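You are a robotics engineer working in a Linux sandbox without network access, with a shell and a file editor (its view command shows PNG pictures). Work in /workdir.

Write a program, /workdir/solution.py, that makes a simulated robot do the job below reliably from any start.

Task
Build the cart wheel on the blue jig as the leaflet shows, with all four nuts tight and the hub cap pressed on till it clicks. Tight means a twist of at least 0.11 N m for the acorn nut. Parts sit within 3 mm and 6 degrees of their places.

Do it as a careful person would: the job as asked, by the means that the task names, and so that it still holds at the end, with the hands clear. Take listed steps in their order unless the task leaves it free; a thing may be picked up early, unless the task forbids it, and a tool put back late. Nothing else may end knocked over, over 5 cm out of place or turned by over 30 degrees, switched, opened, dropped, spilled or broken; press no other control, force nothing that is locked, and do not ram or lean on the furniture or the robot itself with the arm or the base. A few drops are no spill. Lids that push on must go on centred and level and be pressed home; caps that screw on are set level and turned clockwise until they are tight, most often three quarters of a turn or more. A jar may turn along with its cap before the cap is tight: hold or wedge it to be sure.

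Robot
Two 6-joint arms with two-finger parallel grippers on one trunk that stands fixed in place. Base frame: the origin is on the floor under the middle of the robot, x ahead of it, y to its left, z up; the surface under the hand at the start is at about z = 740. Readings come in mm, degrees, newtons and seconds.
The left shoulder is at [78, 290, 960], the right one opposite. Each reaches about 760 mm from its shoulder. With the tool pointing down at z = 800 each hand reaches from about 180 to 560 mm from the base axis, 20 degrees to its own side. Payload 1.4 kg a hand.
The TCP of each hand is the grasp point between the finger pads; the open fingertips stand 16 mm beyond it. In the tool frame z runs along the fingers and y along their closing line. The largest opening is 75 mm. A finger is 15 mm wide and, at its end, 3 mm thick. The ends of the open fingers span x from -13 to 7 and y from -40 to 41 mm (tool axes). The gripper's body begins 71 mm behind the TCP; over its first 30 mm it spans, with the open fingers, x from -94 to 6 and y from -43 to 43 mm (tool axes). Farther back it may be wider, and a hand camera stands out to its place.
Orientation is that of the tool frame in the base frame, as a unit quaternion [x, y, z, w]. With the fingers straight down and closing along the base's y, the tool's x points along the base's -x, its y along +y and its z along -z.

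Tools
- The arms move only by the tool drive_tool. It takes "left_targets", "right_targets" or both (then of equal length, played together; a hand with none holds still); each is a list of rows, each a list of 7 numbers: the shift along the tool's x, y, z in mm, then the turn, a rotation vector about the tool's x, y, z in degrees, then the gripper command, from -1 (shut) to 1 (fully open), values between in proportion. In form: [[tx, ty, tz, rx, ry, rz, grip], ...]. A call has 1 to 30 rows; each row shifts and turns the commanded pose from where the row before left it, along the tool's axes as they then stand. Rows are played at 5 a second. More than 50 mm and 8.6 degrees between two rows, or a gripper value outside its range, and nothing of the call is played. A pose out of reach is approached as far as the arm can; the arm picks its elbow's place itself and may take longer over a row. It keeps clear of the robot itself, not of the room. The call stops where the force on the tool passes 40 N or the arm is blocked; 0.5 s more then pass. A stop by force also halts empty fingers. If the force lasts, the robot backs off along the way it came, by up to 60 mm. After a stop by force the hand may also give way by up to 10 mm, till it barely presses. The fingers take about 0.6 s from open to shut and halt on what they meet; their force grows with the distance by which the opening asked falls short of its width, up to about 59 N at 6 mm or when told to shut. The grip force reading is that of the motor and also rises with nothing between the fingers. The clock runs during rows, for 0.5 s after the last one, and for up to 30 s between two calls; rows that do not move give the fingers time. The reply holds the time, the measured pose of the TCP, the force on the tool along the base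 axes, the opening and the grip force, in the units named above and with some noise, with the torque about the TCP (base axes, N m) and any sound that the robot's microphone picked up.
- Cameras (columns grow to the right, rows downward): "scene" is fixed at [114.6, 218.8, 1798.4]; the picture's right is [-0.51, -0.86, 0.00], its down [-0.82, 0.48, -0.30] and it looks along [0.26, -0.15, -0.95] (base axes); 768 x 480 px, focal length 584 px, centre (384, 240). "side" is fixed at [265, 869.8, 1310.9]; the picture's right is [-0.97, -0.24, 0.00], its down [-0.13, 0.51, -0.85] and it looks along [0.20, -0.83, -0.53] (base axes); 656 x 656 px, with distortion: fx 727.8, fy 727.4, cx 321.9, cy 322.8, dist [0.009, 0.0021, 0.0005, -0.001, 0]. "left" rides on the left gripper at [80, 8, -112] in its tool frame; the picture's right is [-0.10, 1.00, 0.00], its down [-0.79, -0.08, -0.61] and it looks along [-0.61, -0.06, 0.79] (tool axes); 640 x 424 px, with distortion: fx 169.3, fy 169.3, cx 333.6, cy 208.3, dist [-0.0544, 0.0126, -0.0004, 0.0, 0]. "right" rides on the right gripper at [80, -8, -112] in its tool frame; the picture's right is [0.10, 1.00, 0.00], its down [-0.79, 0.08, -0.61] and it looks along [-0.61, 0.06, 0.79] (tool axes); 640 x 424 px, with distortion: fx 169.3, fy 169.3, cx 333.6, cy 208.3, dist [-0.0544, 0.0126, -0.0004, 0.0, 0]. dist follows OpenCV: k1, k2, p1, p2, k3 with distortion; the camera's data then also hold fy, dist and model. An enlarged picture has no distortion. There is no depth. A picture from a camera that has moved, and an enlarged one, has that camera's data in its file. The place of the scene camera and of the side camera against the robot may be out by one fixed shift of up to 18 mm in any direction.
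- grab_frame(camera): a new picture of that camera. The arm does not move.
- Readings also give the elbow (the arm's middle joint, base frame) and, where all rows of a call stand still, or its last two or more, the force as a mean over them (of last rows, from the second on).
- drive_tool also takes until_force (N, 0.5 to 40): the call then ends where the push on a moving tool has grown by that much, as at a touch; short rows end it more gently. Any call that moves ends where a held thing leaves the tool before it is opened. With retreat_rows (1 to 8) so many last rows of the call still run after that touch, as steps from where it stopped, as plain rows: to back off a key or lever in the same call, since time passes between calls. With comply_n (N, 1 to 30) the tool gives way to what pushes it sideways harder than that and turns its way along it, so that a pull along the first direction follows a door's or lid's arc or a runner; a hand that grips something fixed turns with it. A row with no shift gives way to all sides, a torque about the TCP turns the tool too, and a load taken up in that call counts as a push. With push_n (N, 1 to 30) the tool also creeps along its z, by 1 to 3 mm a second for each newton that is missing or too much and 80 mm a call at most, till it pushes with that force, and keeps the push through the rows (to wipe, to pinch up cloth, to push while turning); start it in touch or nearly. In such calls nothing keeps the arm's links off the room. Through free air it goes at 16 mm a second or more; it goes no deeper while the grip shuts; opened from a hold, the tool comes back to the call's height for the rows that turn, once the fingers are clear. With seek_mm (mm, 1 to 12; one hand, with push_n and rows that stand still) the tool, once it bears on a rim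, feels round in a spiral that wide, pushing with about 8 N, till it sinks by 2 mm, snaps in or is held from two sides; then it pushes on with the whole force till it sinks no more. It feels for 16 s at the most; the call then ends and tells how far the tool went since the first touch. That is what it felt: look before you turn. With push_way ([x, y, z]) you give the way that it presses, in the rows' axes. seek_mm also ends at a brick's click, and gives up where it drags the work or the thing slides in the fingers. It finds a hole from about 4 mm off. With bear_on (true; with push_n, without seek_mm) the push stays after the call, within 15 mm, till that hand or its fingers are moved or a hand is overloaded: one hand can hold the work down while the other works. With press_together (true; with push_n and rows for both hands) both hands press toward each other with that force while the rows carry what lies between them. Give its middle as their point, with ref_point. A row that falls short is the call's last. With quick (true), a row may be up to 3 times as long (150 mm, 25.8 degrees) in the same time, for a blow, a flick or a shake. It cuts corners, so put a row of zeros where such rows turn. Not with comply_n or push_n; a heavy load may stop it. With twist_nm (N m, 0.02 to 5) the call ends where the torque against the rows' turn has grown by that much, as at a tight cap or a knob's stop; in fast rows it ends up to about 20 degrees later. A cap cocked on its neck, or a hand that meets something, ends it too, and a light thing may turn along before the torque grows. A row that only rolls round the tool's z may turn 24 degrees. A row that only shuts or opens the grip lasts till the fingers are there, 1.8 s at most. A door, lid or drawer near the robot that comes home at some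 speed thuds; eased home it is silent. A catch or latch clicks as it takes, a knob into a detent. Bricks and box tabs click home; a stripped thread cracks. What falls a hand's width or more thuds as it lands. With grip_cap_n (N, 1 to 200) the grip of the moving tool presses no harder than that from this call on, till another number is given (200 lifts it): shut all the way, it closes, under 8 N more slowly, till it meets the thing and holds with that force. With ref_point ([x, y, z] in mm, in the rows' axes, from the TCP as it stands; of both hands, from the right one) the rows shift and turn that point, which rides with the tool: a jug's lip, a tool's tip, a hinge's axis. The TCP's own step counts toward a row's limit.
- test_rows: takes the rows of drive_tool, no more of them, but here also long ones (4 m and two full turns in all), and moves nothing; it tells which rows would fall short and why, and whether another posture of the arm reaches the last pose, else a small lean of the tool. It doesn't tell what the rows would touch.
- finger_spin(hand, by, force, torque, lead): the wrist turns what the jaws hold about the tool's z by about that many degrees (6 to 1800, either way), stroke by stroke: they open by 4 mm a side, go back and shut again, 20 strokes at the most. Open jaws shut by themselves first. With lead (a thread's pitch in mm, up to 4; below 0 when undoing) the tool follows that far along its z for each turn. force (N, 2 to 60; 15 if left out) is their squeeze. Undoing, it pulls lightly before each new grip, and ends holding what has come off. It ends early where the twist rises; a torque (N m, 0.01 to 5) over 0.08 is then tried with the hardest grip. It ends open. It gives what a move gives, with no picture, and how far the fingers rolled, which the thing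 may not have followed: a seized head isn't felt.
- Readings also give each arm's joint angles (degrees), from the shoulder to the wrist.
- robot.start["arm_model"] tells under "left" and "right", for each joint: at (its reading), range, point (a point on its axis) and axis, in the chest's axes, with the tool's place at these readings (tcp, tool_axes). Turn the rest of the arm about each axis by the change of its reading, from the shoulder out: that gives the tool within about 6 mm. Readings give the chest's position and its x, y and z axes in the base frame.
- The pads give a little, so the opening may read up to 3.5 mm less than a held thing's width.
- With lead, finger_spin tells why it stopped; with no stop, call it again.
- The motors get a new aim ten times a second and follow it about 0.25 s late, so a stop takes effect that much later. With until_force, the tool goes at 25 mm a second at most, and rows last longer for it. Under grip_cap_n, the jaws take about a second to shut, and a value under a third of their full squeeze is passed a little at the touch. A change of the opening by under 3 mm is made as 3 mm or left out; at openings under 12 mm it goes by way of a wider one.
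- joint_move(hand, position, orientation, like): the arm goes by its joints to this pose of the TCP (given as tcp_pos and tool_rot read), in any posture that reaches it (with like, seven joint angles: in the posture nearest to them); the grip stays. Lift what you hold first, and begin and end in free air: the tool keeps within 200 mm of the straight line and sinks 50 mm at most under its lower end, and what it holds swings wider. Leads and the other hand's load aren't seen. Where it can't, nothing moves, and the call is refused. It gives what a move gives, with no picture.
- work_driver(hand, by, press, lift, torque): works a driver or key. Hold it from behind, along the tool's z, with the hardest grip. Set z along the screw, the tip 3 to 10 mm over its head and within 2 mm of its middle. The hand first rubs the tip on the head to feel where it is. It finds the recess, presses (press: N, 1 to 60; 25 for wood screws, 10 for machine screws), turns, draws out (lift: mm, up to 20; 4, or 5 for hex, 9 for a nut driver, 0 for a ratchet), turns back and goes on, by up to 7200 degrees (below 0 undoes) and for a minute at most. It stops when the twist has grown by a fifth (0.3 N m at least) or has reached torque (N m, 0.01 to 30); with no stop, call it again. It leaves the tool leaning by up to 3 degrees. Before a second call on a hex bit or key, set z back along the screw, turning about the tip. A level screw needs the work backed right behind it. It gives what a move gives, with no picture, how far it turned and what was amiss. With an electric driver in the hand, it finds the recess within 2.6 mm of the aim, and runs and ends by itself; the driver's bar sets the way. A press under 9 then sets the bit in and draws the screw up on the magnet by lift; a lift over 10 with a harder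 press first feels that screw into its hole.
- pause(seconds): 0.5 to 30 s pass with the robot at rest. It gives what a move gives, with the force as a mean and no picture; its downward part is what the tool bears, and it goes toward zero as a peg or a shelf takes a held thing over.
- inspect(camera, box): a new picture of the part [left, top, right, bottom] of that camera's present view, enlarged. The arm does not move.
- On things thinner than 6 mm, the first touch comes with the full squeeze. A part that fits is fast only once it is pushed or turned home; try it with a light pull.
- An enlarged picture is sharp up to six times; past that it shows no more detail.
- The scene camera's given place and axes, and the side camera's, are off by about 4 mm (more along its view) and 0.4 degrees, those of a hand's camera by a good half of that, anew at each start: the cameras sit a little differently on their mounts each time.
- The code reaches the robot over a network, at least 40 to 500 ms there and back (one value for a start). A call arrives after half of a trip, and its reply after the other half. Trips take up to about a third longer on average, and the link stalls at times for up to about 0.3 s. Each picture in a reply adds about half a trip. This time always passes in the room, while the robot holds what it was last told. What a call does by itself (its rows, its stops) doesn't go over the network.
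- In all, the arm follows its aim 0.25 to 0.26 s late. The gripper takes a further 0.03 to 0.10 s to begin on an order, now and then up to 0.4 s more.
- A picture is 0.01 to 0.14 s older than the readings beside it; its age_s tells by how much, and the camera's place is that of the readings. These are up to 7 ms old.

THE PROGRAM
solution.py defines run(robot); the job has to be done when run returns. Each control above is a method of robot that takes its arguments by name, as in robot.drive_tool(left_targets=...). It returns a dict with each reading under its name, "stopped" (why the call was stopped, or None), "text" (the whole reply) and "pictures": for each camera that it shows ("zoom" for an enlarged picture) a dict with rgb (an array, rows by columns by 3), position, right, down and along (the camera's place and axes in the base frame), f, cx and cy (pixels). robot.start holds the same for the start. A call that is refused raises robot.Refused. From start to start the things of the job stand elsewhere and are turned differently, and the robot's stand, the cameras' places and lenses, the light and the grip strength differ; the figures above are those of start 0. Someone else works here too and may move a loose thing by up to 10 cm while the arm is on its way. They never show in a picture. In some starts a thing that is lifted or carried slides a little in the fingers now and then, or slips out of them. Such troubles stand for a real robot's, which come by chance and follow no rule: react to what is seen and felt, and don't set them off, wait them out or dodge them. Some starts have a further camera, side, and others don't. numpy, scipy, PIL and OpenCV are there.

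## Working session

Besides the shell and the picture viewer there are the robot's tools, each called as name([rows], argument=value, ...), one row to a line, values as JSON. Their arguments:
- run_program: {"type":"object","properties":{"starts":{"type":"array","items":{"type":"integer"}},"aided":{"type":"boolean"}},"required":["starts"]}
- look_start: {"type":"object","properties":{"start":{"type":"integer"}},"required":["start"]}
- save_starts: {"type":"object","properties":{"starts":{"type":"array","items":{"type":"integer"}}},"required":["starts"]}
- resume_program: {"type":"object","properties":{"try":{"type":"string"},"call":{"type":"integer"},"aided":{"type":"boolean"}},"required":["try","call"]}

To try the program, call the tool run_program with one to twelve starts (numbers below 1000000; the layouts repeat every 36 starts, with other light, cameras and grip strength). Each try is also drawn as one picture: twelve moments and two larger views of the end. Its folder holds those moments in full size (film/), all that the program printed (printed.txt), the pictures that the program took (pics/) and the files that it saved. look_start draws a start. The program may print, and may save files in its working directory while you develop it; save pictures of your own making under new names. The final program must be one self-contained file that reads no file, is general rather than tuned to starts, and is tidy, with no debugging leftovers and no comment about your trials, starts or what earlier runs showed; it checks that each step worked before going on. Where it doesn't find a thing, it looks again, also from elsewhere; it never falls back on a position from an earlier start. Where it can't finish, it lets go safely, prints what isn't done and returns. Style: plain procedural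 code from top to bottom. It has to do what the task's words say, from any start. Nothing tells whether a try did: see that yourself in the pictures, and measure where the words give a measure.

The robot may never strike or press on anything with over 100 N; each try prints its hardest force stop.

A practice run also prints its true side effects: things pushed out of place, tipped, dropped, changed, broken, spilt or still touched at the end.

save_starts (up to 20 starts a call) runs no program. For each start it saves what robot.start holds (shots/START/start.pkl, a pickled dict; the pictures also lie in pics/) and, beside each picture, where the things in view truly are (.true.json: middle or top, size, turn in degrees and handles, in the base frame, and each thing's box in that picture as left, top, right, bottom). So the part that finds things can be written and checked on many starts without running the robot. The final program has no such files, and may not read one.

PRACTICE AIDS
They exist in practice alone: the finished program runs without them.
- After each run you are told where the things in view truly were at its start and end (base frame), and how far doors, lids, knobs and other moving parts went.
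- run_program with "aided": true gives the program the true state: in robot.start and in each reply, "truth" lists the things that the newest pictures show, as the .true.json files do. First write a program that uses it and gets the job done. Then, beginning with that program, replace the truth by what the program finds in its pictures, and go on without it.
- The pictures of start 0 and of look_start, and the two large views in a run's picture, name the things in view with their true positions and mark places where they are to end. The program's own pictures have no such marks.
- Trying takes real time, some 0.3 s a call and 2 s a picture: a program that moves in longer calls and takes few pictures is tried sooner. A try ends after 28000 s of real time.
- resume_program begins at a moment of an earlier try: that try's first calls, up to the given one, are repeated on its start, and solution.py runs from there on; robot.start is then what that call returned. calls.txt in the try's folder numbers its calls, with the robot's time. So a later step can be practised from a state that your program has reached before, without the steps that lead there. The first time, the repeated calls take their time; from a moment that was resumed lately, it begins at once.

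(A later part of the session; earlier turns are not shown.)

run_program(starts=[72,75,77,80,85,90])

```text
start 72: the program ran to its end; ended at 793 s after 390 calls; force stops 0; side effects: cw bolt on the floor; picture: runs/053_start72/film.png
truly, at the start (base frame, mm): 
truly, at the end (base frame, mm): 
TROUBLE 2 Abort()

start 75: the program ran to its end; ended at 484 s after 290 calls; force stops 0; side effects: none; picture: runs/053_start75/film.png
truly, at the start (base frame, mm): red rim half middle [383.0, -173.0, 766.0], turned -85.0 degrees; white rim half middle [598.0, -157.0, 748.0], turned -76.0 degrees; ribbed cart tire middle [417.0, 300.0, 761.0], turned -87.0 degrees; flanged bearing middle [337.0, 469.0, 746.0], turned -110.0 degrees; flanged bearing middle [482.0, 442.0, 746.0], turned 9.0 degrees; brass spacer middle [591.0, 460.0, 754.0], turned -108.0 degrees; orange dust seal middle [371.0, -324.0, 744.0], turned -114.0 degrees; rim bolt middle [322.0, 89.0, 751.0], turned -116.0 degrees; yellow zinc washer middle [668.0, 258.0, 758.0], turned -96.0 degrees; rim bolt middle [417.0, 106.0, 751.0], turned -110.0 degrees; yellow zinc washer middle [663.0, 216.0, 758.0], turned -96.0 degrees; rim bolt middle [401.0, 33.0, 751.0], turned -60.0 degrees; yellow zinc washer middle [658.0, 174.0, 758.0], turned -96.0 degrees; rim bolt middle [350.0, -7.0, 751.0], turned -71.0 degrees; yellow zinc washer middle [654.0, 133.0, 758.0], turned -96.0 degrees; acorn nut middle [530.0, -269.0, 751.0], turned 32.0 degrees
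truly, at the end (base frame, mm): red rim half middle [383.0, -173.0, 766.0], turned -85.0 degrees; white rim half middle [598.0, -157.0, 748.0], turned -76.0 degrees; ribbed cart tire middle [417.0, 300.0, 761.0], turned -87.0 degrees; flanged bearing middle [337.0, 469.0, 746.0], turned -110.0 degrees; flanged bearing middle [482.0, 442.0, 746.0], turned 9.0 degrees; brass spacer middle [572.0, 371.0, 754.0], turned -112.0 degrees; orange dust seal middle [371.0, -324.0, 744.0], turned -114.0 degrees; rim bolt middle [322.0, 89.0, 751.0], turned -116.0 degrees; yellow zinc washer middle [668.0, 258.0, 758.0], turned -96.0 degrees; rim bolt middle [417.0, 106.0, 751.0], turned -110.0 degrees; yellow zinc washer middle [663.0, 216.0, 758.0], turned -96.0 degrees; rim bolt middle [401.0, 33.0, 751.0], turned -60.0 degrees; yellow zinc washer middle [658.0, 174.0, 758.0], turned -96.0 degrees; rim bolt middle [353.0, -8.0, 751.0], turned -72.0 degrees; yellow zinc washer middle [654.0, 133.0, 758.0], turned -96.0 degrees; acorn nut middle [534.0, -275.0, 751.0], turned 34.0 degrees

start 77: the program ran to its end; ended at 431 s after 251 calls; force stops 0; side effects: none; picture: runs/053_start77/film.png
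truly, at the start (base frame, mm): red rim half middle [414.0, -186.0, 766.0], turned -81.0 degrees; white rim half middle [599.0, -214.0, 748.0], turned -105.0 degrees; ribbed cart tire middle [434.0, 271.0, 761.0], turned -82.0 degrees; flanged bearing middle [392.0, 484.0, 746.0], turned -81.0 degrees; flanged bearing middle [513.0, 457.0, 746.0], turned -36.0 degrees; brass spacer middle [629.0, 364.0, 754.0], turned -100.0 degrees; orange dust seal middle [342.0, -356.0, 744.0], turned -112.0 degrees; rim bolt middle [404.0, 11.0, 751.0], turned -96.0 degrees; yellow zinc washer middle [639.0, 239.0, 758.0], turned -85.0 degrees; rim bolt middle [344.0, 42.0, 751.0], turned -65.0 degrees; yellow zinc washer middle [643.0, 197.0, 758.0], turned -85.0 degrees; rim bolt middle [343.0, -22.0, 751.0], turned -117.0 degrees; yellow zinc washer middle [646.0, 155.0, 758.0], turned -85.0 degrees; rim bolt middle [387.0, -24.0, 751.0], turned -96.0 degrees; yellow zinc washer middle [649.0, 113.0, 758.0], turned -85.0 degrees; acorn nut middle [477.0, -297.0, 751.0], turned -4.0 degrees
truly, at the end (base frame, mm): red rim half middle [414.0, -186.0, 766.0], turned -81.0 degrees; white rim half middle [599.0, -214.0, 748.0], turned -105.0 degrees; ribbed cart tire middle [434.0, 271.0, 761.0], turned -82.0 degrees; flanged bearing middle [392.0, 484.0, 746.0], turned -81.0 degrees; flanged bearing middle [513.0, 457.0, 746.0], turned -36.0 degrees; brass spacer middle [342.0, 509.0, 750.0], turned -52.0 degrees; orange dust seal middle [342.0, -356.0, 744.0], turned -112.0 degrees; rim bolt middle [404.0, 9.0, 751.0], turned -95.0 degrees; yellow zinc washer middle [639.0, 239.0, 758.0], turned -85.0 degrees; rim bolt middle [344.0, 42.0, 751.0], turned -65.0 degrees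; yellow zinc washer middle [643.0, 197.0, 758.0], turned -85.0 degrees; rim bolt middle [343.0, -22.0, 751.0], turned -117.0 degrees; yellow zinc washer middle [646.0, 155.0, 758.0], turned -85.0 degrees; rim bolt middle [387.0, -24.0, 751.0], turned -96.0 degrees; yellow zinc washer middle [649.0, 113.0, 758.0], turned -85.0 degrees; acorn nut middle [486.0, -235.0, 751.0], turned -4.0 degrees

start 80: the program ran to its end; ended at 448 s after 271 calls; force stops 0; side effects: none; picture: runs/053_start80/film.png
truly, at the start (base frame, mm): 
truly, at the end (base frame, mm):

start 85: the program ran to its end; ended at 430 s after 272 calls; force stops 0; side effects: none; picture: runs/053_start85/film.png
truly, at the start (base frame, mm): red rim half middle [406.0, -217.0, 766.0], turned -90.0 degrees; white rim half middle [589.0, -148.0, 748.0], turned -69.0 degrees; ribbed cart tire middle [456.0, 272.0, 761.0], turned -81.0 degrees; flanged bearing middle [376.0, 445.0, 746.0], turned -65.0 degrees; flanged bearing middle [452.0, 458.0, 746.0], turned -5.0 degrees; brass spacer middle [515.0, 428.0, 754.0], turned -62.0 degrees; orange dust seal middle [342.0, -324.0, 744.0], turned -92.0 degrees; rim bolt middle [338.0, 89.0, 751.0], turned -121.0 degrees; yellow zinc washer middle [629.0, 195.0, 758.0], turned -81.0 degrees; rim bolt middle [374.0, 124.0, 751.0], turned -89.0 degrees; yellow zinc washer middle [636.0, 154.0, 758.0], turned -81.0 degrees; rim bolt middle [373.0, -34.0, 751.0], turned -82.0 degrees; yellow zinc washer middle [642.0, 112.0, 758.0], turned -81.0 degrees; rim bolt middle [399.0, 19.0, 751.0], turned -59.0 degrees; yellow zinc washer middle [649.0, 71.0, 758.0], turned -81.0 degrees; acorn nut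 middle [462.0, -313.0, 751.0], turned -14.0 degrees
truly, at the end (base frame, mm): red rim half middle [406.0, -217.0, 766.0], turned -90.0 degrees; white rim half middle [589.0, -148.0, 748.0], turned -69.0 degrees; ribbed cart tire middle [456.0, 272.0, 761.0], turned -81.0 degrees; flanged bearing middle [376.0, 445.0, 746.0], turned -65.0 degrees; flanged bearing middle [452.0, 458.0, 746.0], turned -5.0 degrees; brass spacer middle [441.0, 276.0, 750.0], turned -92.0 degrees; orange dust seal middle [342.0, -324.0, 744.0], turned -92.0 degrees; rim bolt middle [338.0, 89.0, 751.0], turned -121.0 degrees; yellow zinc washer middle [629.0, 195.0, 758.0], turned -81.0 degrees; rim bolt middle [332.0, 491.0, 751.0], turned 125.0 degrees; yellow zinc washer middle [636.0, 154.0, 758.0], turned -81.0 degrees; rim bolt middle [373.0, -34.0, 751.0], turned -82.0 degrees; yellow zinc washer middle [642.0, 112.0, 758.0], turned -81.0 degrees; rim bolt middle [399.0, 19.0, 751.0], turned -59.0 degrees; yellow zinc washer middle [649.0, 71.0, 758.0], turned -81.0 degrees; acorn nut middle [456.0, -342.0, 751.0], turned 5.0 degrees

start 90: the program ran to its end; ended at 370 s after 218 calls; force stops 0; side effects: none; picture: runs/053_start90/film.png
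truly, at the start (base frame, mm): red rim half middle [387.0, -181.0, 766.0], turned -85.0 degrees; white rim half middle [560.0, -208.0, 748.0], turned -92.0 degrees; ribbed cart tire middle [439.0, 262.0, 761.0], turned -80.0 degrees; flanged bearing middle [382.0, 445.0, 746.0], turned -64.0 degrees; flanged bearing middle [469.0, 426.0, 746.0], turned 23.0 degrees; brass spacer middle [559.0, 432.0, 754.0], turned -91.0 degrees; orange dust seal middle [382.0, -387.0, 744.0], turned -111.0 degrees; rim bolt middle [395.0, 41.0, 751.0], turned -115.0 degrees; yellow zinc washer middle [604.0, 291.0, 758.0], turned -77.0 degrees; rim bolt middle [325.0, 30.0, 751.0], turned -70.0 degrees; yellow zinc washer middle [614.0, 250.0, 758.0], turned -77.0 degrees; rim bolt middle [328.0, -41.0, 751.0], turned -71.0 degrees; yellow zinc washer middle [623.0, 209.0, 758.0], turned -77.0 degrees; rim bolt middle [357.0, -79.0, 751.0], turned -74.0 degrees; yellow zinc washer middle [633.0, 168.0, 758.0], turned -77.0 degrees; acorn nut middle [525.0, -364.0, 751.0], turned 6.0 degrees
truly, at the end (base frame, mm):
```

```bash
cd /workdir && for s in 72 75 77 80 85 90; do echo "== $s"; W=190 ./lg 053_start$s | awk '/STEP 0/{f=1} f' | grep -E "STEP|DROPPED|RESULT|ASIDE|fallen|closed|in hand|TROUBLE|SLIP|>>" | grep -v identify; done | cut -c1-190
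```

```text
== 72
[82|114s] STEP 0 spacer
[97|133s] closed 17.40 [0.26 0.12 -1.37] [-0.2 1. -0.7]
[99|135s] in hand 17.40 0.81 119 [-0.19 0.02 -0.28 -0.11 0.52 0.] [-0.1 0.2 -2.8]
[101|140s] >> heard: thud
[101|140s] DROPPED spacer [577.28 399.28 846.4]
[104|142s] RESULT spacer 0 upright []
[104|142s] STEP 1 nut
[116|162s] closed 12.90 [-0.18 -0.21 -0.03] [0.2 0.9 0.3]
[118|164s] in hand 12.90 0.66 71 [-0.42 -0.23 0.27 0.43 -0.62 0.21] [0.5 1. -2.6]
[120|169s] >> heard: thud
[120|169s] DROPPED nut [517.07 -168.5 851.55]
[123|172s] RESULT nut 0 fallen [(array([487., -182., 740.]), 116)]
[123|172s] grasp fallen nut ((-14.123102731553455), 'right', (25.544096992081677), 12, 0)
[125|179s] find_again fallen nut 0.78 70 [1.64 5.63 -5.74 0.14 -0.08 0.27]
[125|179s] grasp fallen nut ((-14.133575396107666), 'right', (25.81597698785731), 12, 0)
[128|192s] find_again fallen nut 0.84 85 [0.55 -0.98 1.43 0.04 0.08 0.28]
[130|194s] find_again fallen nut 0.87 72 [-0.3 -0.82 0.35 0.01 -0.03 -0.37]
[137|202s] closed 22.20 [0.94 -0.03 1.15] [1.9 -0.2 -0.4]
[139|204s] in hand 22.20 0.88 113 [0.08 1.09 -0.37 -0.08 0.07 -0.27] [0. 1.2 -3.2]
[141|208s] ASIDE [366.94 -485.04 747.1 -24.36 -87.59 -24.36] 20 -23.50 [-34.07 32.91 114.31 29.48 100.96 89.36]
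[151|232s] RESULT nut 1 fallen [(array([359., -479., 740.]), -29)]
[151|232s] grasp fallen nut ((-5.313314564380078), 'right', (-29.316227051303883), 48, 0)
[153|238s] find_again fallen nut 0.75 113 [0.69 -0.55 -2.1 -0.42 0.02 -0.64]
[153|238s] grasp fallen nut ((-5.276388083289018), 'right', (-29.955538603897708), 48, 0)
[155|250s] find_again fallen nut 0.69 123 [1.76 0.53 0.11 -0.37 -0.08 -0.11]
[157|252s] find_again fallen nut 0.83 134 [0.43 0.61 -0.98 -0.66 -0.02 -0.05]
[161|257s] closed 14.80 [-0.57 -0.34 -0.12] [-1.3 1.1 0.8]
[163|259s] in hand 14.80 0.83 95 [-1.57 0.11 0.1 -0.12 0.1 0.67] [-1.3 -1. -3.8]
[165|264s] ASIDE [357.83 -478.26 740. -0. -0. 59.1] 20 -1.90 [-8.46 52.78 98.6 44.59 127.54 -57.81]
[173|282s] RESULT nut 2 upright []
[173|282s] STEP 2 bolt
[182|299s] closed 6.30 [-1.06 -0.03 -0.42] [-0.7 -0.7 2.]
[184|301s] in hand 6.30 0.91 55 [1.52 0.56 -1.21 -0.33 0.84 -0.45] [0.3 0.1 -3.3]
[186|306s] >> heard: thud
[186|306s] DROPPED bolt [477.91 -20.8 847.7]
[220|369s] RESULT bolt 0 fallen [(array([453., -105., 740.]), 83)]
[220|369s] grasp fallen bolt ((-14.827547750959601), 'right', (-6.959707751134374), 12, 0)
[222|373s] find_again fallen bolt 0.66 83 [1.19 -3.56 -5. -0.01 -0.12 10.41]
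[222|373s] grasp fallen bolt ((-14.66628160404202), 'right', (3.453252829225221), 12, 0)
[224|382s] find_again fallen bolt 0.58 101 [1.11 -2.32 -3.38 0.07 0.11 -2.16]
[242|414s] RESULT bolt 1 fallen [(array([453., -103., 740.]), 89)]
[242|414s] grasp fallen bolt ((-14.733909129964143), 'right', (-0.7081405748493808), 12, 0)
[244|422s] find_again fallen bolt 0.64 84 [-0.89 -2.23 -3.26 -0.11 0.18 1.66]
[244|422s] grasp fallen bolt ((-14.706433758814965), 'right', (0.9518370389771462), 12, 0)
[246|433s] find_again fallen bolt 0.67 103 [0.6 1.28 1.29 0.01 0.07 0.18]
[248|435s] find_again fallen bolt 0.72 110 [-0.06 -0.24 -0.42 -0.06 0.07 0.24]
[250|438s] closed 21.10 [0.41 -0.02 0.51] [-1.5 -0.8 2.3]
[252|440s] in hand 21.10 0.37 62 [0. 0. 0. -0. 0. -0.] [-0.1 0.8 -3.5]
[254|445s] ASIDE [337.88 -537.69 747.2 -34.86 -94.39 -29.77] 20 -23.62 [-43.54 33.91 113.05 30.51 101.18 90.42]
[273|490s] RESULT bolt 2 fallen [(array([320., -523., 740.]), -41)]
[273|490s] grasp fallen bolt ((-5.682245283166395), 'right', (-41.28293116245064), 48, 0)
[275|498s] find_again fallen bolt 0.91 84 [0.08 0.6 0.75 -0.27 -0.61 -0.84]
[275|498s] grasp fallen bolt ((-5.664817611709585), 'right', (-42.11966271698489), 48, 0)
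[277|510s] find_again fallen bolt 0.77 85 [1.61 -0.22 -0.43 -0.35 -0.31 0.01]
[279|512s] find_again fallen bolt 0.78 97 [-0.52 0.63 -0.58 -0.16 -0.37 -0.26]
[281|516s] closed 5.90 [-1.44 -0.11 -0.08] [-1. 0.3 2.9]
[283|517s] in hand 5.90 0.95 22 [-0.31 0.02 0.17 -0. -0.75 -1.13] [-1.7 -0.3 -3.4]
[285|522s] ASIDE [327.87 -526.78 740.75 2.6 -5.62 49.7] 20 -3.76 [-17.36 56.67 93.32 50.57 129.79 -56.5]
[302|561s] RESULT bolt 3 fallen [(array([327., -505., 740.]), -100)]
[302|561s] grasp fallen bolt ((-6.415626361614299), 'right', (-100.17168359185207), 48, 0)
[304|572s] find_again fallen bolt 0.89 86 [-1.23 0.5 1.23 -0.12 -0.73 -0.08]
[304|572s] grasp fallen bolt ((-6.635007764699984), 'right', (-100.2567078250329), 48, 0)
[306|582s] find_again fallen bolt 0.83 95 [-0.19 -0.01 -0.56 -0.1 -0.43 0.03]
[309|586s] find_again fallen bolt 0.63 97 [0.69 -0.86 -0.08 -0.2 -0.08 3.16]
[312|590s] closed 5.90 [1.4 -0.27 -0.05] [-0.7 -1.1 0.1]
[314|592s] in hand 5.90 0.76 21 [-3.24 0.2 0.33 -0.06 -0.9 -1.92] [-0.1 0.4 -3.1]
[316|599s] ASIDE [327.09 -528.46 740.75 2.59 -5.62 49.41] 20 -3.78 [-17.45 56.19 94.62 48.42 130.88 -55.04]
[317|603s] >> heard: thud, thud
[317|603s] >> stopped in row 12 (right hand): the held thing left the tool; the commanded pose is now the measured one
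[324|610s] RESULT bolt 4 fallen [(array([283., -519., 740.]), -169)]
[324|610s] grasp fallen bolt ((-14.82389178859402), 'right', (-78.97006397607302), 12, 0)
[385|770s] RESULT bolt 5 fallen [(array([284., -447., 740.]), -171)]
[385|770s] grasp fallen bolt ((-14.972158909534302), 'right', (9.022661102757866), 12, 0)
[386|786s] TROUBLE 
TROUBLE 2 Abort()
== 75
[92|118s] STEP 0 spacer
[103|132s] closed 17.80 [-1.43 -0.03 0.35] [-5.6 -2. 2.1]
[105|134s] in hand 17.50 0.85 115 [-0. 0.09 0.06 -0.1 0.19 0.] [-0.7 -0.9 -3.5]
[107|138s] >> heard: thud
[107|138s] DROPPED spacer [545.06 302.01 843.9]
[110|140s] RESULT spacer 0 upright []
[110|140s] STEP 1 nut
[121|157s] closed 12.90 [-0.72 -0.26 -0.09] [-2.3 -0.3 1.5]
[123|159s] in hand 12.90 0.70 70 [-0.83 0.42 2.83 -0.32 -0.56 0.41] [0.4 -0.2 -3.2]
[125|164s] >> heard: thud
[125|164s] DROPPED nut [473.57 -195.16 850.78]
[128|167s] RESULT nut 0 fallen [(array([505., -285., 740.]), -170)]
[128|167s] grasp fallen nut ((-14.886366905284087), 'right', (10.41244361761045), 12, 0)
[130|173s] find_again fallen nut 0.71 122 [1.27 -4.65 -6.17 0.36 -0.03 0.98]
[130|173s] grasp fallen nut ((-14.179185853932886), 'right', (11.390336080338187), 12, 0)
[132|185s] find_again fallen nut 0.76 138 [0.31 -1.41 0.34 0.44 0.11 0.02]
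[134|186s] find_again fallen nut 0.73 146 [0.31 -0.64 0.01 0.45 0.24 0.03]
[136|190s] closed 15.00 [0.13 0.46 0.46] [-5.2 -0.3 3.6]
[138|191s] in hand 15.00 0.76 153 [0.44 -0.06 0.35 0.15 -0.26 0.15] [-0.2 -1.9 -2.8]
[140|195s] ASIDE [406.27 -408.62 747.1 -80.63 -61.17 -80.63] 20 -34.50 [-14.91 36.43 108. 33.01 77.91 -87.71]
[148|213s] RESULT nut 1 fallen [(array([494., -249., 740.]), 84)]
[148|213s] grasp fallen nut ((-18.13128140610508), 'right', (-5.954859131292892), 12, 0)
[150|217s] find_again fallen nut 0.84 96 [9.18 -9.99 -5.32 -0.06 -0.13 -0.71]
[150|217s] grasp fallen nut ((-15.057219816305915), 'right', (-6.668464673336757), 12, 0)
[152|229s] find_again fallen nut 0.80 122 [0.42 0.75 -0.38 0.02 0.04 0.51]
[157|234s] find_again fallen nut 0.89 132 [0. 1.09 -0.25 0.15 0.42 -0.19]
[164|242s] closed 22.00 [2.04 -0.25 0.02] [-1.5 -0.2 0.3]
[166|243s] in hand 22.00 0.74 101 [0.07 -1.54 0.69 0.14 0.04 0.76] [0.8 -0.3 -2.6]
[168|247s] ASIDE [370.16 -499.77 747.1 -25.69 -87.31 -25.69] 20 -23.61 [-33.86 35.43 109.92 32.68 101.76 91.03]
[178|270s] RESULT nut 2 fallen [(array([360., -493., 740.]), -34)]
[178|270s] grasp fallen nut ((-4.911713700066777), 'right', (-34.45120365331172), 48, 0)
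[180|276s] find_again fallen nut 0.70 114 [5.21 1.42 3.09 -0.88 -0.48 -0.38]
[180|276s] grasp fallen nut ((-4.82589067279025), 'right', (-34.8389686100422), 48, 0)
[184|290s] find_again fallen nut 0.73 124 [0.75 2.05 1.44 -0.92 -0.65 0.28]
[190|297s] RESULT nut 3 fallen [(array([362., -494., 740.]), -34)]
[190|297s] grasp fallen nut ((-4.870805923104326), 'right', (-34.34855195560095), 48, 0)
[192|303s] find_again fallen nut 0.69 115 [1.85 1.09 3.33 -0.55 -0.27 -0.66]
[192|303s] grasp fallen nut ((-4.875431791467103), 'right', (-35.01177126113964), 48, 0)
[194|314s] find_again fallen nut 0.72 124 [2.77 0.67 1.83 -0.89 -0.61 0.4]
[198|318s] find_again fallen nut 0.73 138 [-1.99 0.63 -2.95 -1.02 -0.53 -0.05]
[205|326s] closed 15.00 [-1.44 0.11 -1.15] [-0.8 0.1 -0.3]
[207|327s] in hand 15.00 0.76 101 [-1.06 0.05 1.21 -0.18 -3.66 0.17] [-0.6 0.8 -3.2]
[209|332s] ASIDE [390.84 -446.51 740.75 3.46 -5.32 66.05] 20 -4.10 [-1.42 55.91 91.28 48.23 127.77 -59.78]
[217|350s] RESULT nut 4 fallen [(array([410., -404., 740.]), -106)]
[217|350s] grasp fallen nut ((-13.977983623514737), 'right', (-16.483117050982088), 12, 0)
[219|354s] find_again fallen nut 0.85 132 [-3.14 5.08 -1.92 0.23 -0.42 1.6]
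[219|354s] grasp fallen nut ((-13.97370226046851), 'right', (-14.886178615967083), 12, 0)
[223|367s] find_again fallen nut 0.82 154 [-0.68 -2.32 -1.53 0.01 -0.16 -1.02]
[226|370s] find_again fallen nut 0.86 176 [-0.19 0.99 1.89 0.27 -0.83 0.59]
[227|372s] closed 22.00 [0.68 0.92 -0.2] [-2.4 1.2 2.4]
[229|374s] in hand 22.00 0.79 106 [-0.04 0.69 0. 0.39 -0.12 0.36] [-1.1 -0.3 -2.5]
[231|377s] ASIDE [400.58 -451.99 747.1 -18.86 -88.56 -18.86] 20 -22.56 [-22.79 36.16 108.07 33.28 78.71 -87.71]
[239|394s] RESULT nut 5 fallen [(array([421., -443., 740.]), -126)]
[239|394s] grasp fallen nut ((-14.184094402671523), 'right', (-35.702688766849604), 12, 0)
[241|399s] find_again fallen nut 0.84 132 [-1.79 4.96 -1.89 0.44 -0.65 -0.75]
[241|399s] grasp fallen nut ((-14.196818594016879), 'right', (-36.44702742054889), 12, 0)
[245|411s] find_again fallen nut 0.78 160 [-0.23 -2.4 -1.12 0.39 -0.98 0.12]
[249|414s] find_again fallen nut 0.82 166 [-1.06 0.2 0.55 0.51 -0.96 0.25]
[252|418s] closed 22.00 [-0.54 0.93 0.02] [-1.3 0.2 0.]
[254|420s] in hand 22.00 0.84 112 [-0.07 0. -0.21 -0.35 -0.12 0.68] [0.2 -1.1 -3.5]
[256|424s] ASIDE [383.48 -484.92 747.1 -23.32 -87.79 -23.32] 20 -22.72 [-28.61 36.06 108.36 32.79 77.77 -86.86]
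[261|436s] STEP 2 bolt
[273|455s] closed 6.30 [0.33 0.12 -0.46] [0. -0.9 0.3]
[275|457s] in hand 6.30 0.94 62 [0.2 0.4 0.12 0.71 -0.35 -0.59] [0.6 -0.4 -3.2]
[277|461s] >> heard: thud
[277|461s] DROPPED bolt [405.8 27.59 853.67]
[288|469s] RESULT bolt 0 upright []
== 77
[92|133s] STEP 0 spacer
[103|149s] closed 17.60 [0.89 -0.23 -0.57] [-0.9 -1.2 -0.4]
[105|150s] in hand 17.60 0.83 109 [0.38 0.19 0.9 -0.11 0.2 -0.] [0.2 -1. -2.9]
[107|156s] >> heard: thud
[107|156s] DROPPED spacer [556.68 189.71 841.02]
[110|158s] RESULT spacer 0 fallen [(array([548., 250., 740.]), -13)]
[110|158s] grasp fallen spacer ((-13.998176992892834), 'left', (-12.949143498331608), 12, 0)
[112|163s] find_again fallen spacer 0.81 74 [-1.49 -0.18 -6.12 0. 0.14 -0.21]
[112|163s] grasp fallen spacer ((-13.948208679996082), 'left', (-13.16245859372296), 12, 0)
[115|171s] find_again fallen spacer 0.58 96 [2.87 -0.1 -2.26 0.01 0.11 -1.84]
[120|177s] RESULT spacer 1 fallen [(array([545., 251., 740.]), -13)]
[120|177s] grasp fallen spacer ((-13.912716852605401), 'left', (-12.96068454153638), 12, 0)
[122|182s] find_again fallen spacer 0.88 69 [3.34 -0.39 -8.26 0. 0.42 -0.95]
[122|182s] grasp fallen spacer ((-13.99531626948166), 'left', (-13.906686657020686), 12, 0)
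[124|189s] find_again fallen spacer 0.47 107 [0.43 -0.07 0.51 -0.01 0.14 1.57]
[129|195s] RESULT spacer 2 fallen [(array([546., 251., 740.]), -13)]
[129|195s] grasp fallen spacer ((-13.928414406677463), 'left', (-12.949065877857748), 12, 0)
[131|200s] find_again fallen spacer 0.79 73 [2.76 -0.22 -7.44 0. 0.38 -0.23]
[131|200s] grasp fallen spacer ((-13.988018478900905), 'left', (-13.184068146304753), 12, 0)
[133|207s] find_again fallen spacer 0.50 105 [2.61 0.61 -2.5 0.01 0.12 -3.1]
[138|213s] RESULT spacer 3 fallen [(array([546., 250., 740.]), -13)]
[138|213s] grasp fallen spacer ((-13.937076097987546), 'left', (-13.007099544189856), 12, 0)
[140|218s] find_again fallen spacer 0.86 72 [2.07 0.31 -7.58 0. 0.23 0.14]
[140|218s] grasp fallen spacer ((-13.97580571823253), 'left', (-12.866919349653045), 12, 0)
[142|225s] find_again fallen spacer 0.54 104 [0.38 -0.25 0.59 0. -0.02 -2.77]
[144|227s] find_again fallen spacer 0.45 88 [1.91 -0.63 -0.93 0. -0.02 6.54]
[151|236s] closed 17.90 [-2.09 -1.13 -1.89] [5.2 -0.7 3.9]
[153|238s] in hand 17.90 0.37 118 [-0. 0. 0. 0. -0. -0.] [0.7 0.6 -3.]
[155|242s] ASIDE [445.44 492.83 749.3 20.84 -88.24 20.84] 20 -20.22 [-25.7 42.91 95.81 25.25 88.8 -3.25]
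[163|257s] RESULT spacer 4 fallen [(array([419., 489., 740.]), 23)]
[163|257s] grasp fallen spacer ((-3.8510606405802505), 'left', (22.99976864887867), 48, 0)
[170|276s] RESULT spacer 5 fallen [(array([394., 430., 740.]), 53)]
[170|276s] grasp fallen spacer ((-14.19777960078914), 'left', (52.86888250938412), 12, 0)
[172|282s] find_again fallen spacer 0.82 126 [-1.08 1.71 -1.6 -0. 0.71 0.82]
[172|282s] grasp fallen spacer ((-14.207910488230949), 'left', (53.6891229382731), 12, 0)
[174|288s] find_again fallen spacer 0.71 139 [2.5 -0.48 -2.75 -0.01 0.36 0.82]
[176|291s] find_again fallen spacer 0.74 160 [-1.43 0.41 1.91 0.03 0.77 -1.25]
[178|294s] closed 17.90 [-0.08 0.55 -0.27] [-3.4 -2. 2.4]
[180|296s] in hand 17.90 0.80 120 [-0.62 -0.06 1.1 0.02 1.31 1.05] [0.2 0.3 -3.7]
[182|300s] ASIDE [335.57 530.34 749.3 31.22 -86.02 31.22] 20 -21.49 [-38.64 31.54 117.66 15.2 89.53 -0.32]
[187|312s] STEP 1 nut
[198|329s] closed 12.90 [0.18 0.03 -0.01] [1.3 0.2 0.1]
[200|331s] in hand 12.90 0.56 86 [-1.72 -0.81 0.17 0.13 -0.23 -5.03] [-0.2 1.1 -2.7]
[202|336s] >> heard: thud
[202|336s] DROPPED nut [492.31 -160.35 845.99]
[205|339s] RESULT nut 0 upright []
[205|339s] STEP 2 bolt
[216|362s] closed 5.90 [-3.26 -0.36 -0.43] [0.9 0.2 0.1]
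[218|364s] in hand 5.90 0.83 62 [-0.26 0.57 -0.31 0.02 -0.02 0.82] [-0.8 0. -2.4]
[220|369s] >> heard: thud
[220|369s] DROPPED bolt [465.83 23.48 847.81]
[249|421s] RESULT bolt 0 upright []
== 80
[94|124s] STEP 0 spacer
[102|135s] closed 17.70 [-0.9 0.11 -0.42] [-1.2 -1. 1.3]
[104|136s] in hand 17.70 0.77 120 [-0.72 -0.13 -0.54 -0.14 0.21 -0.] [-0.9 -0.4 -3.1]
[106|141s] >> heard: thud
[106|141s] DROPPED spacer [512.12 350.44 845.89]
[109|143s] RESULT spacer 0 fallen [(array([646., 459., 740.]), 16)]
[109|143s] grasp fallen spacer ((-3.7222311397460905), 'left', (16.251325140954634), 48, 0)
[111|148s] find_again fallen spacer 0.79 145 [-2.48 0.15 -0.11 0. 0.38 -0.61]
[111|148s] grasp fallen spacer ((-3.738214960791467), 'left', (15.638989458565874), 48, 0)
[116|160s] find_again fallen spacer 0.83 158 [0.56 -0.16 -0.03 -0.03 0.77 -0.21]
[121|165s] find_again fallen spacer 0.90 173 [-0.52 -0.34 -0.83 0. 0.23 0.]
[128|173s] closed 17.40 [1.41 0.12 -0.57] [-0.1 0.2 0.7]
[130|175s] in hand 17.40 0.89 134 [0.52 0.01 -0.32 -0.01 0.25 -0.42] [3. 0.4 -3.2]
[132|180s] ASIDE [329.04 489.66 740. 0. 0. -54.82] 20 -1.68 [-12.4 51.45 102.69 48.62 125.93 -59.8]
[140|197s] RESULT spacer 1 upright []
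[140|197s] STEP 1 nut
[155|221s] closed 12.90 [0.45 -0. -0.9] [0.8 0.2 -0.9]
[157|223s] in hand 12.90 0.53 93 [-2.28 -0.9 0.47 0.23 -0.42 -0.99] [0.4 -0.8 -3.6]
[159|228s] >> heard: thud
[159|228s] DROPPED nut [544.36 -319.8 844.51]
[162|230s] RESULT nut 0 fallen [(array([544., -394., 740.]), -30)]
[162|230s] grasp fallen nut ((-19.998127023040603), 'right', (-29.720897588217582), 12, 0)
[164|235s] find_again fallen nut 0.90 20 [-1.96 -0.75 -7.69 -0.01 0. 1.32]
[164|235s] grasp fallen nut ((-22.380349241061904), 'right', (-28.400159195725962), 12, 0)
[166|241s] find_again fallen nut 0.85 30 [-0.61 2.49 1.45 -0.22 -0.06 -2.13]
[178|263s] RESULT nut 1 fallen [(array([543., -392., 740.]), -30)]
[178|263s] grasp fallen nut ((-20.851233215347065), 'right', (-29.734003339944422), 12, 0)
[180|270s] find_again fallen nut 0.95 19 [-1.59 -1. -5.98 -0.04 -0.03 0.41]
[180|270s] grasp fallen nut ((-22.78247332633705), 'right', (-29.320327898112538), 12, 0)
[184|277s] find_again fallen nut 0.86 21 [-0.27 0.53 -0.27 -0. -0.01 2.39]
[190|284s] RESULT nut 2 fallen [(array([542., -391., 740.]), -30)]
[190|284s] grasp fallen nut ((-21.445464683689885), 'right', (-29.88338347461257), 12, 0)
[195|294s] RESULT nut 3 fallen [(array([542., -391., 740.]), -30)]
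[195|294s] grasp fallen nut ((-21.552984023142713), 'right', (-30.148448005671924), 12, 0)
[200|305s] RESULT nut 4 fallen [(array([543., -392., 740.]), -30)]
[200|305s] grasp fallen nut ((-20.652400552836255), 'right', (-29.9004899467252), 12, 0)
[202|310s] find_again fallen nut 0.81 20 [-0.29 -1.29 -7.32 -0.04 -0.01 0.39]
[202|310s] grasp fallen nut ((-21.802679280702428), 'right', (-29.50711869315296), 12, 0)
[204|314s] find_again fallen nut 0.92 28 [-0.39 0.27 0.16 -0.14 -0.02 0.13]
[207|317s] find_again fallen nut 0.88 7 [-0.72 0.28 -0.3 -0.01 -0.01 4.51]
[211|322s] closed 14.80 [-1.23 0.06 0.17] [-0.1 -0.4 0.5]
[213|324s] in hand 14.80 0.51 84 [2.68 -0.2 -1.68 -0.09 -0.87 -2.76] [-1.1 0.2 -2.8]
[215|328s] ASIDE [339.38 -534.25 747.1 -31.28 -86. -31.28] 20 -20.62 [-38.06 32.9 114.24 19.43 90.3 1.78]
[223|344s] RESULT nut 5 fallen [(array([328., -523., 740.]), -41)]
[223|344s] grasp fallen nut ((-5.198842652721145), 'right', (-41.014486242586884), 48, 0)
[225|351s] find_again fallen nut 0.76 114 [1.75 -1.26 -0.91 -0.93 -0.24 -0.95]
[225|351s] grasp fallen nut ((-5.1885209244613915), 'right', (-41.96245978123741), 48, 0)
[227|363s] find_again fallen nut 0.78 124 [1.39 0.33 -0.55 -1.07 -0.44 -0.05]
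[232|368s] find_again fallen nut 0.85 139 [-0.83 0.79 -1.04 -1.05 -0.1 0.1]
[238|375s] closed 14.80 [-0.22 -0.09 -0.53] [-0.4 -0.8 0.4]
[240|377s] in hand 14.80 0.84 100 [-0.52 0.03 0.28 -0.14 -0.23 0.14] [-0.9 -1.2 -3.9]
[242|382s] ASIDE [332.22 -526.74 740. 0. -0. 50.21] 20 -1.75 [-14.25 54.9 94.57 47.84 128.85 -58.82]
[247|395s] STEP 2 bolt
[255|409s] closed 6.30 [-0.88 0.64 0.38] [-1. -1.3 1.3]
[257|411s] in hand 6.30 1.00 70 [0.27 0.12 -0.29 -0.01 0.16 0.07] [0.2 -1.1 -2.2]
[259|415s] >> heard: thud
[259|415s] DROPPED bolt [407.63 -42.21 845.96]
[269|434s] RESULT bolt 0 upright []
== 85
[115|157s] STEP 0 spacer
[125|172s] closed 17.50 [-0.69 -0.23 0.35] [0.1 -1.2 -0.4]
[127|174s] in hand 17.50 0.87 111 [0.17 -0.07 1.37 -0.19 -0.3 0.] [-0.9 0. -3.]
[129|179s] DROPPED spacer [511.28 202.73 846.28]
[165|226s] RESULT spacer 0 missing []
[165|226s] STEP 1 nut
[178|242s] closed 13.00 [-0.72 0.19 0.01] [-0.3 -0.3 -0.1]
[180|244s] in hand 13.00 0.61 75 [-1.54 -1.07 0.57 0.76 -1.14 1.] [-1.2 0.8 -3.]
[182|249s] DROPPED nut [546.91 -277.3 845.07]
[185|251s] RESULT nut 0 fallen [(array([465., -284., 740.]), 146)]
[185|251s] grasp fallen nut ((-14.544684843521978), 'right', (-34.296671943620595), 12, 0)
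[187|258s] find_again fallen nut 0.74 68 [2.8 1.08 -4.58 0.14 0.11 -0.44]
[187|258s] grasp fallen nut ((-16.54471190376408), 'right', (-34.740834203032136), 12, 0)
[189|269s] find_again fallen nut 0.79 80 [-0.67 -0.55 0.8 0.33 0.08 0.23]
[195|274s] RESULT nut 1 upright []
[195|274s] STEP 2 bolt
[203|290s] closed 6.00 [-0.97 -0.33 -0.08] [-1.7 1.6 2.6]
[205|292s] in hand 6.00 0.90 63 [0.17 -0.09 0.46 0.01 -0.33 0.32] [0.1 1.5 -3.9]
[207|296s] >> heard: thud
[207|296s] DROPPED bolt [431.8 79.5 846.09]
[222|322s] RESULT bolt 0 fallen [(array([373., 151., 740.]), -91)]
[222|322s] grasp fallen bolt ((-15.230835886420836), 'left', (-91.2618323401645), 12, 0)
[224|329s] find_again fallen bolt 0.87 85 [0.32 -1.77 -0.68 -0.03 -0.32 1.71]
[224|329s] grasp fallen bolt ((-15.216335216088893), 'left', (-89.55129570406227), 12, 0)
[226|339s] find_again fallen bolt 0.92 96 [0.47 0.6 0.39 -0.12 -0.35 -0.32]
[228|341s] find_again fallen bolt 0.87 104 [-0.41 0.15 -0.04 -0.09 -0.4 0.08]
[231|344s] closed 6.00 [-0.25 -0.35 -0.47] [-1.8 -0.2 2.9]
[233|346s] in hand 6.00 1.00 14 [4.12 0.02 1.1 -0.03 10.25 0.63] [-1. -0.1 -2.5]
[235|352s] ASIDE [375.8 143.21 747.2 -22.77 -97.05 -19.44] 20 -30.26 [26.02 25.32 131.75 1.52 90.38 -0.07]
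[243|367s] RESULT bolt 1 fallen [(array([358., 152., 740.]), -28)]
[243|367s] grasp fallen bolt ((-5.89481173812356), 'left', (-28.22610353837061), 48, 0)
[245|372s] find_again fallen bolt 0.91 84 [2.55 -0.48 -0.86 -0.1 -0.55 2.07]
[245|372s] grasp fallen bolt ((-5.79832536100885), 'left', (-26.15840805904844), 48, 0)
[248|384s] find_again fallen bolt 0.87 96 [0.45 0.2 0.99 -0.05 -0.57 -0.03]
[253|389s] find_again fallen bolt 0.67 99 [0.02 -0.1 -0.73 -0.03 -0.06 -3.51]
[256|392s] closed 6.00 [0.22 -0.36 -0.52] [-0.6 0. -0.3]
[258|394s] in hand 6.00 0.85 22 [-1.81 -0.15 0.01 0.01 -0.1 3.39] [0.5 0.9 -3.9]
[260|399s] ASIDE [329.86 485.82 740.75 6.52 -3.43 124.42] 20 -3.73 [-61.02 54.52 99.96 49.51 50.68 55.4]
[270|422s] RESULT bolt 2 upright []
== 90
[86|110s] STEP 0 spacer
[98|127s] closed 17.50 [0.13 -0.68 0.09] [-2.6 0.4 2.9]
[100|129s] in hand 17.50 0.82 117 [-0.06 -0.01 0.17 -0.04 0.26 0.] [0. 0.7 -3.9]
[102|133s] >> heard: thud
[102|133s] DROPPED spacer [556.08 323.44 847.19]
[105|135s] RESULT spacer 0 upright []
[105|135s] STEP 1 nut
[116|153s] closed 13.10 [-0.38 0.12 -0.03] [0.9 -0.1 -0.4]
[118|155s] in hand 13.10 0.86 77 [-2.5 -1.55 1.39 -0.3 0.43 0.86] [-0.2 0. -3.2]
[120|159s] >> heard: thud
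[120|159s] DROPPED nut [355.48 -273.52 845.16]
[123|162s] RESULT nut 0 fallen [(array([315., -333., 740.]), 68)]
[123|162s] grasp fallen nut ((-11.410925816660109), 'right', (68.48752910280209), 48, 0)
[125|169s] find_again fallen nut 0.75 114 [2.34 1.21 -1.89 0.39 -0.05 0.16]
[125|169s] grasp fallen nut ((-10.813577457783909), 'right', (68.64963839094722), 48, 0)
[127|182s] find_again fallen nut 0.63 124 [3.32 0.22 -2.09 0.02 -0.04 -2.83]
[132|187s] find_again fallen nut 0.75 140 [-0.76 1.15 0.5 0.58 0.31 2.63]
[135|191s] closed 14.90 [0.73 -1.17 -0.56] [-0.1 0.8 0.8]
[137|193s] in hand 14.90 0.92 96 [0.58 -0.06 0.35 0.05 0.01 -0.64] [-0.4 -0.1 -3.5]
[139|199s] ASIDE [378.62 -463.47 740. 0. -0. -117.16] 20 -1.71 [-46.51 53.64 95.27 45.06 52.58 59.06]
[180|297s] RESULT nut 1 upright []
[180|297s] STEP 2 bolt
[196|326s] closed 6.00 [-0.55 -0.48 1.19] [0.4 0.3 -0.5]
[198|328s] in hand 6.00 0.96 69 [0.03 0.07 0.23 -0.07 -0.12 0.97] [0.7 -0.5 -3.1]
[200|332s] >> heard: thud
[200|332s] DROPPED bolt [451.91 16.08 843.68]
[216|359s] RESULT bolt 0 upright []
```

```bash
cd /workdir && ls src dev runs | head -100 && wc -l src/*.py
```

```text
dev:
basic.py
close.py
dims.py
e10.py
e11.py
e12.py
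e13.py
e14.py
e15.py
e16.py
e17.py
e18.py
e19.py
e2.py
e20.py
e21.py
e3.py
e4.py
e5.py
e6.py
e7.py
e8.py
e9.py
e_body.py
e_cap.py
fall.py
fits.py
kin.py
lint.py
m1.py
m10.py
m2.py
m3.py
m4.py
m5.py
m6.py
m7.py
m8.py
m9.py
off.py
pics.py
plot.py
poses1.pkl
poses13.pkl
poses15.pkl
poses3.pkl
pushes.py
scans.py
sends.py
show.py
stats.py
steps.py
vis.py
wstat.py

runs:
001_start0
003_start1
004_start1
005_start1
006_start13
006_start15
006_start6
007_start1
007_start13
007_start15
007_start3
008_start13
008_start15
008_start3
009_start13
009_start3
010_start3
011_start13
011_start3
011_start8
012_start12
012_start3
012_start8
013_start0
013_start2
013_start8
014_start0
015_start0
016_start0
017_start8
018_start8
019_start8
020_start8
021_start8
022_start8
023_start8
024_start8
025_start8
026_start8
027_start8
028_start8
029_start8
030_start8
    53 src/dbg.py
    94 src/p1_geom.py
   291 src/p2_arm.py
   262 src/p3_vision.py
   159 src/p4_shapes.py
   169 src/p5_setup.py
   238 src/p6_survey.py
   346 src/p7_pick.py
   603 src/p8_place.py
  2215 total
```

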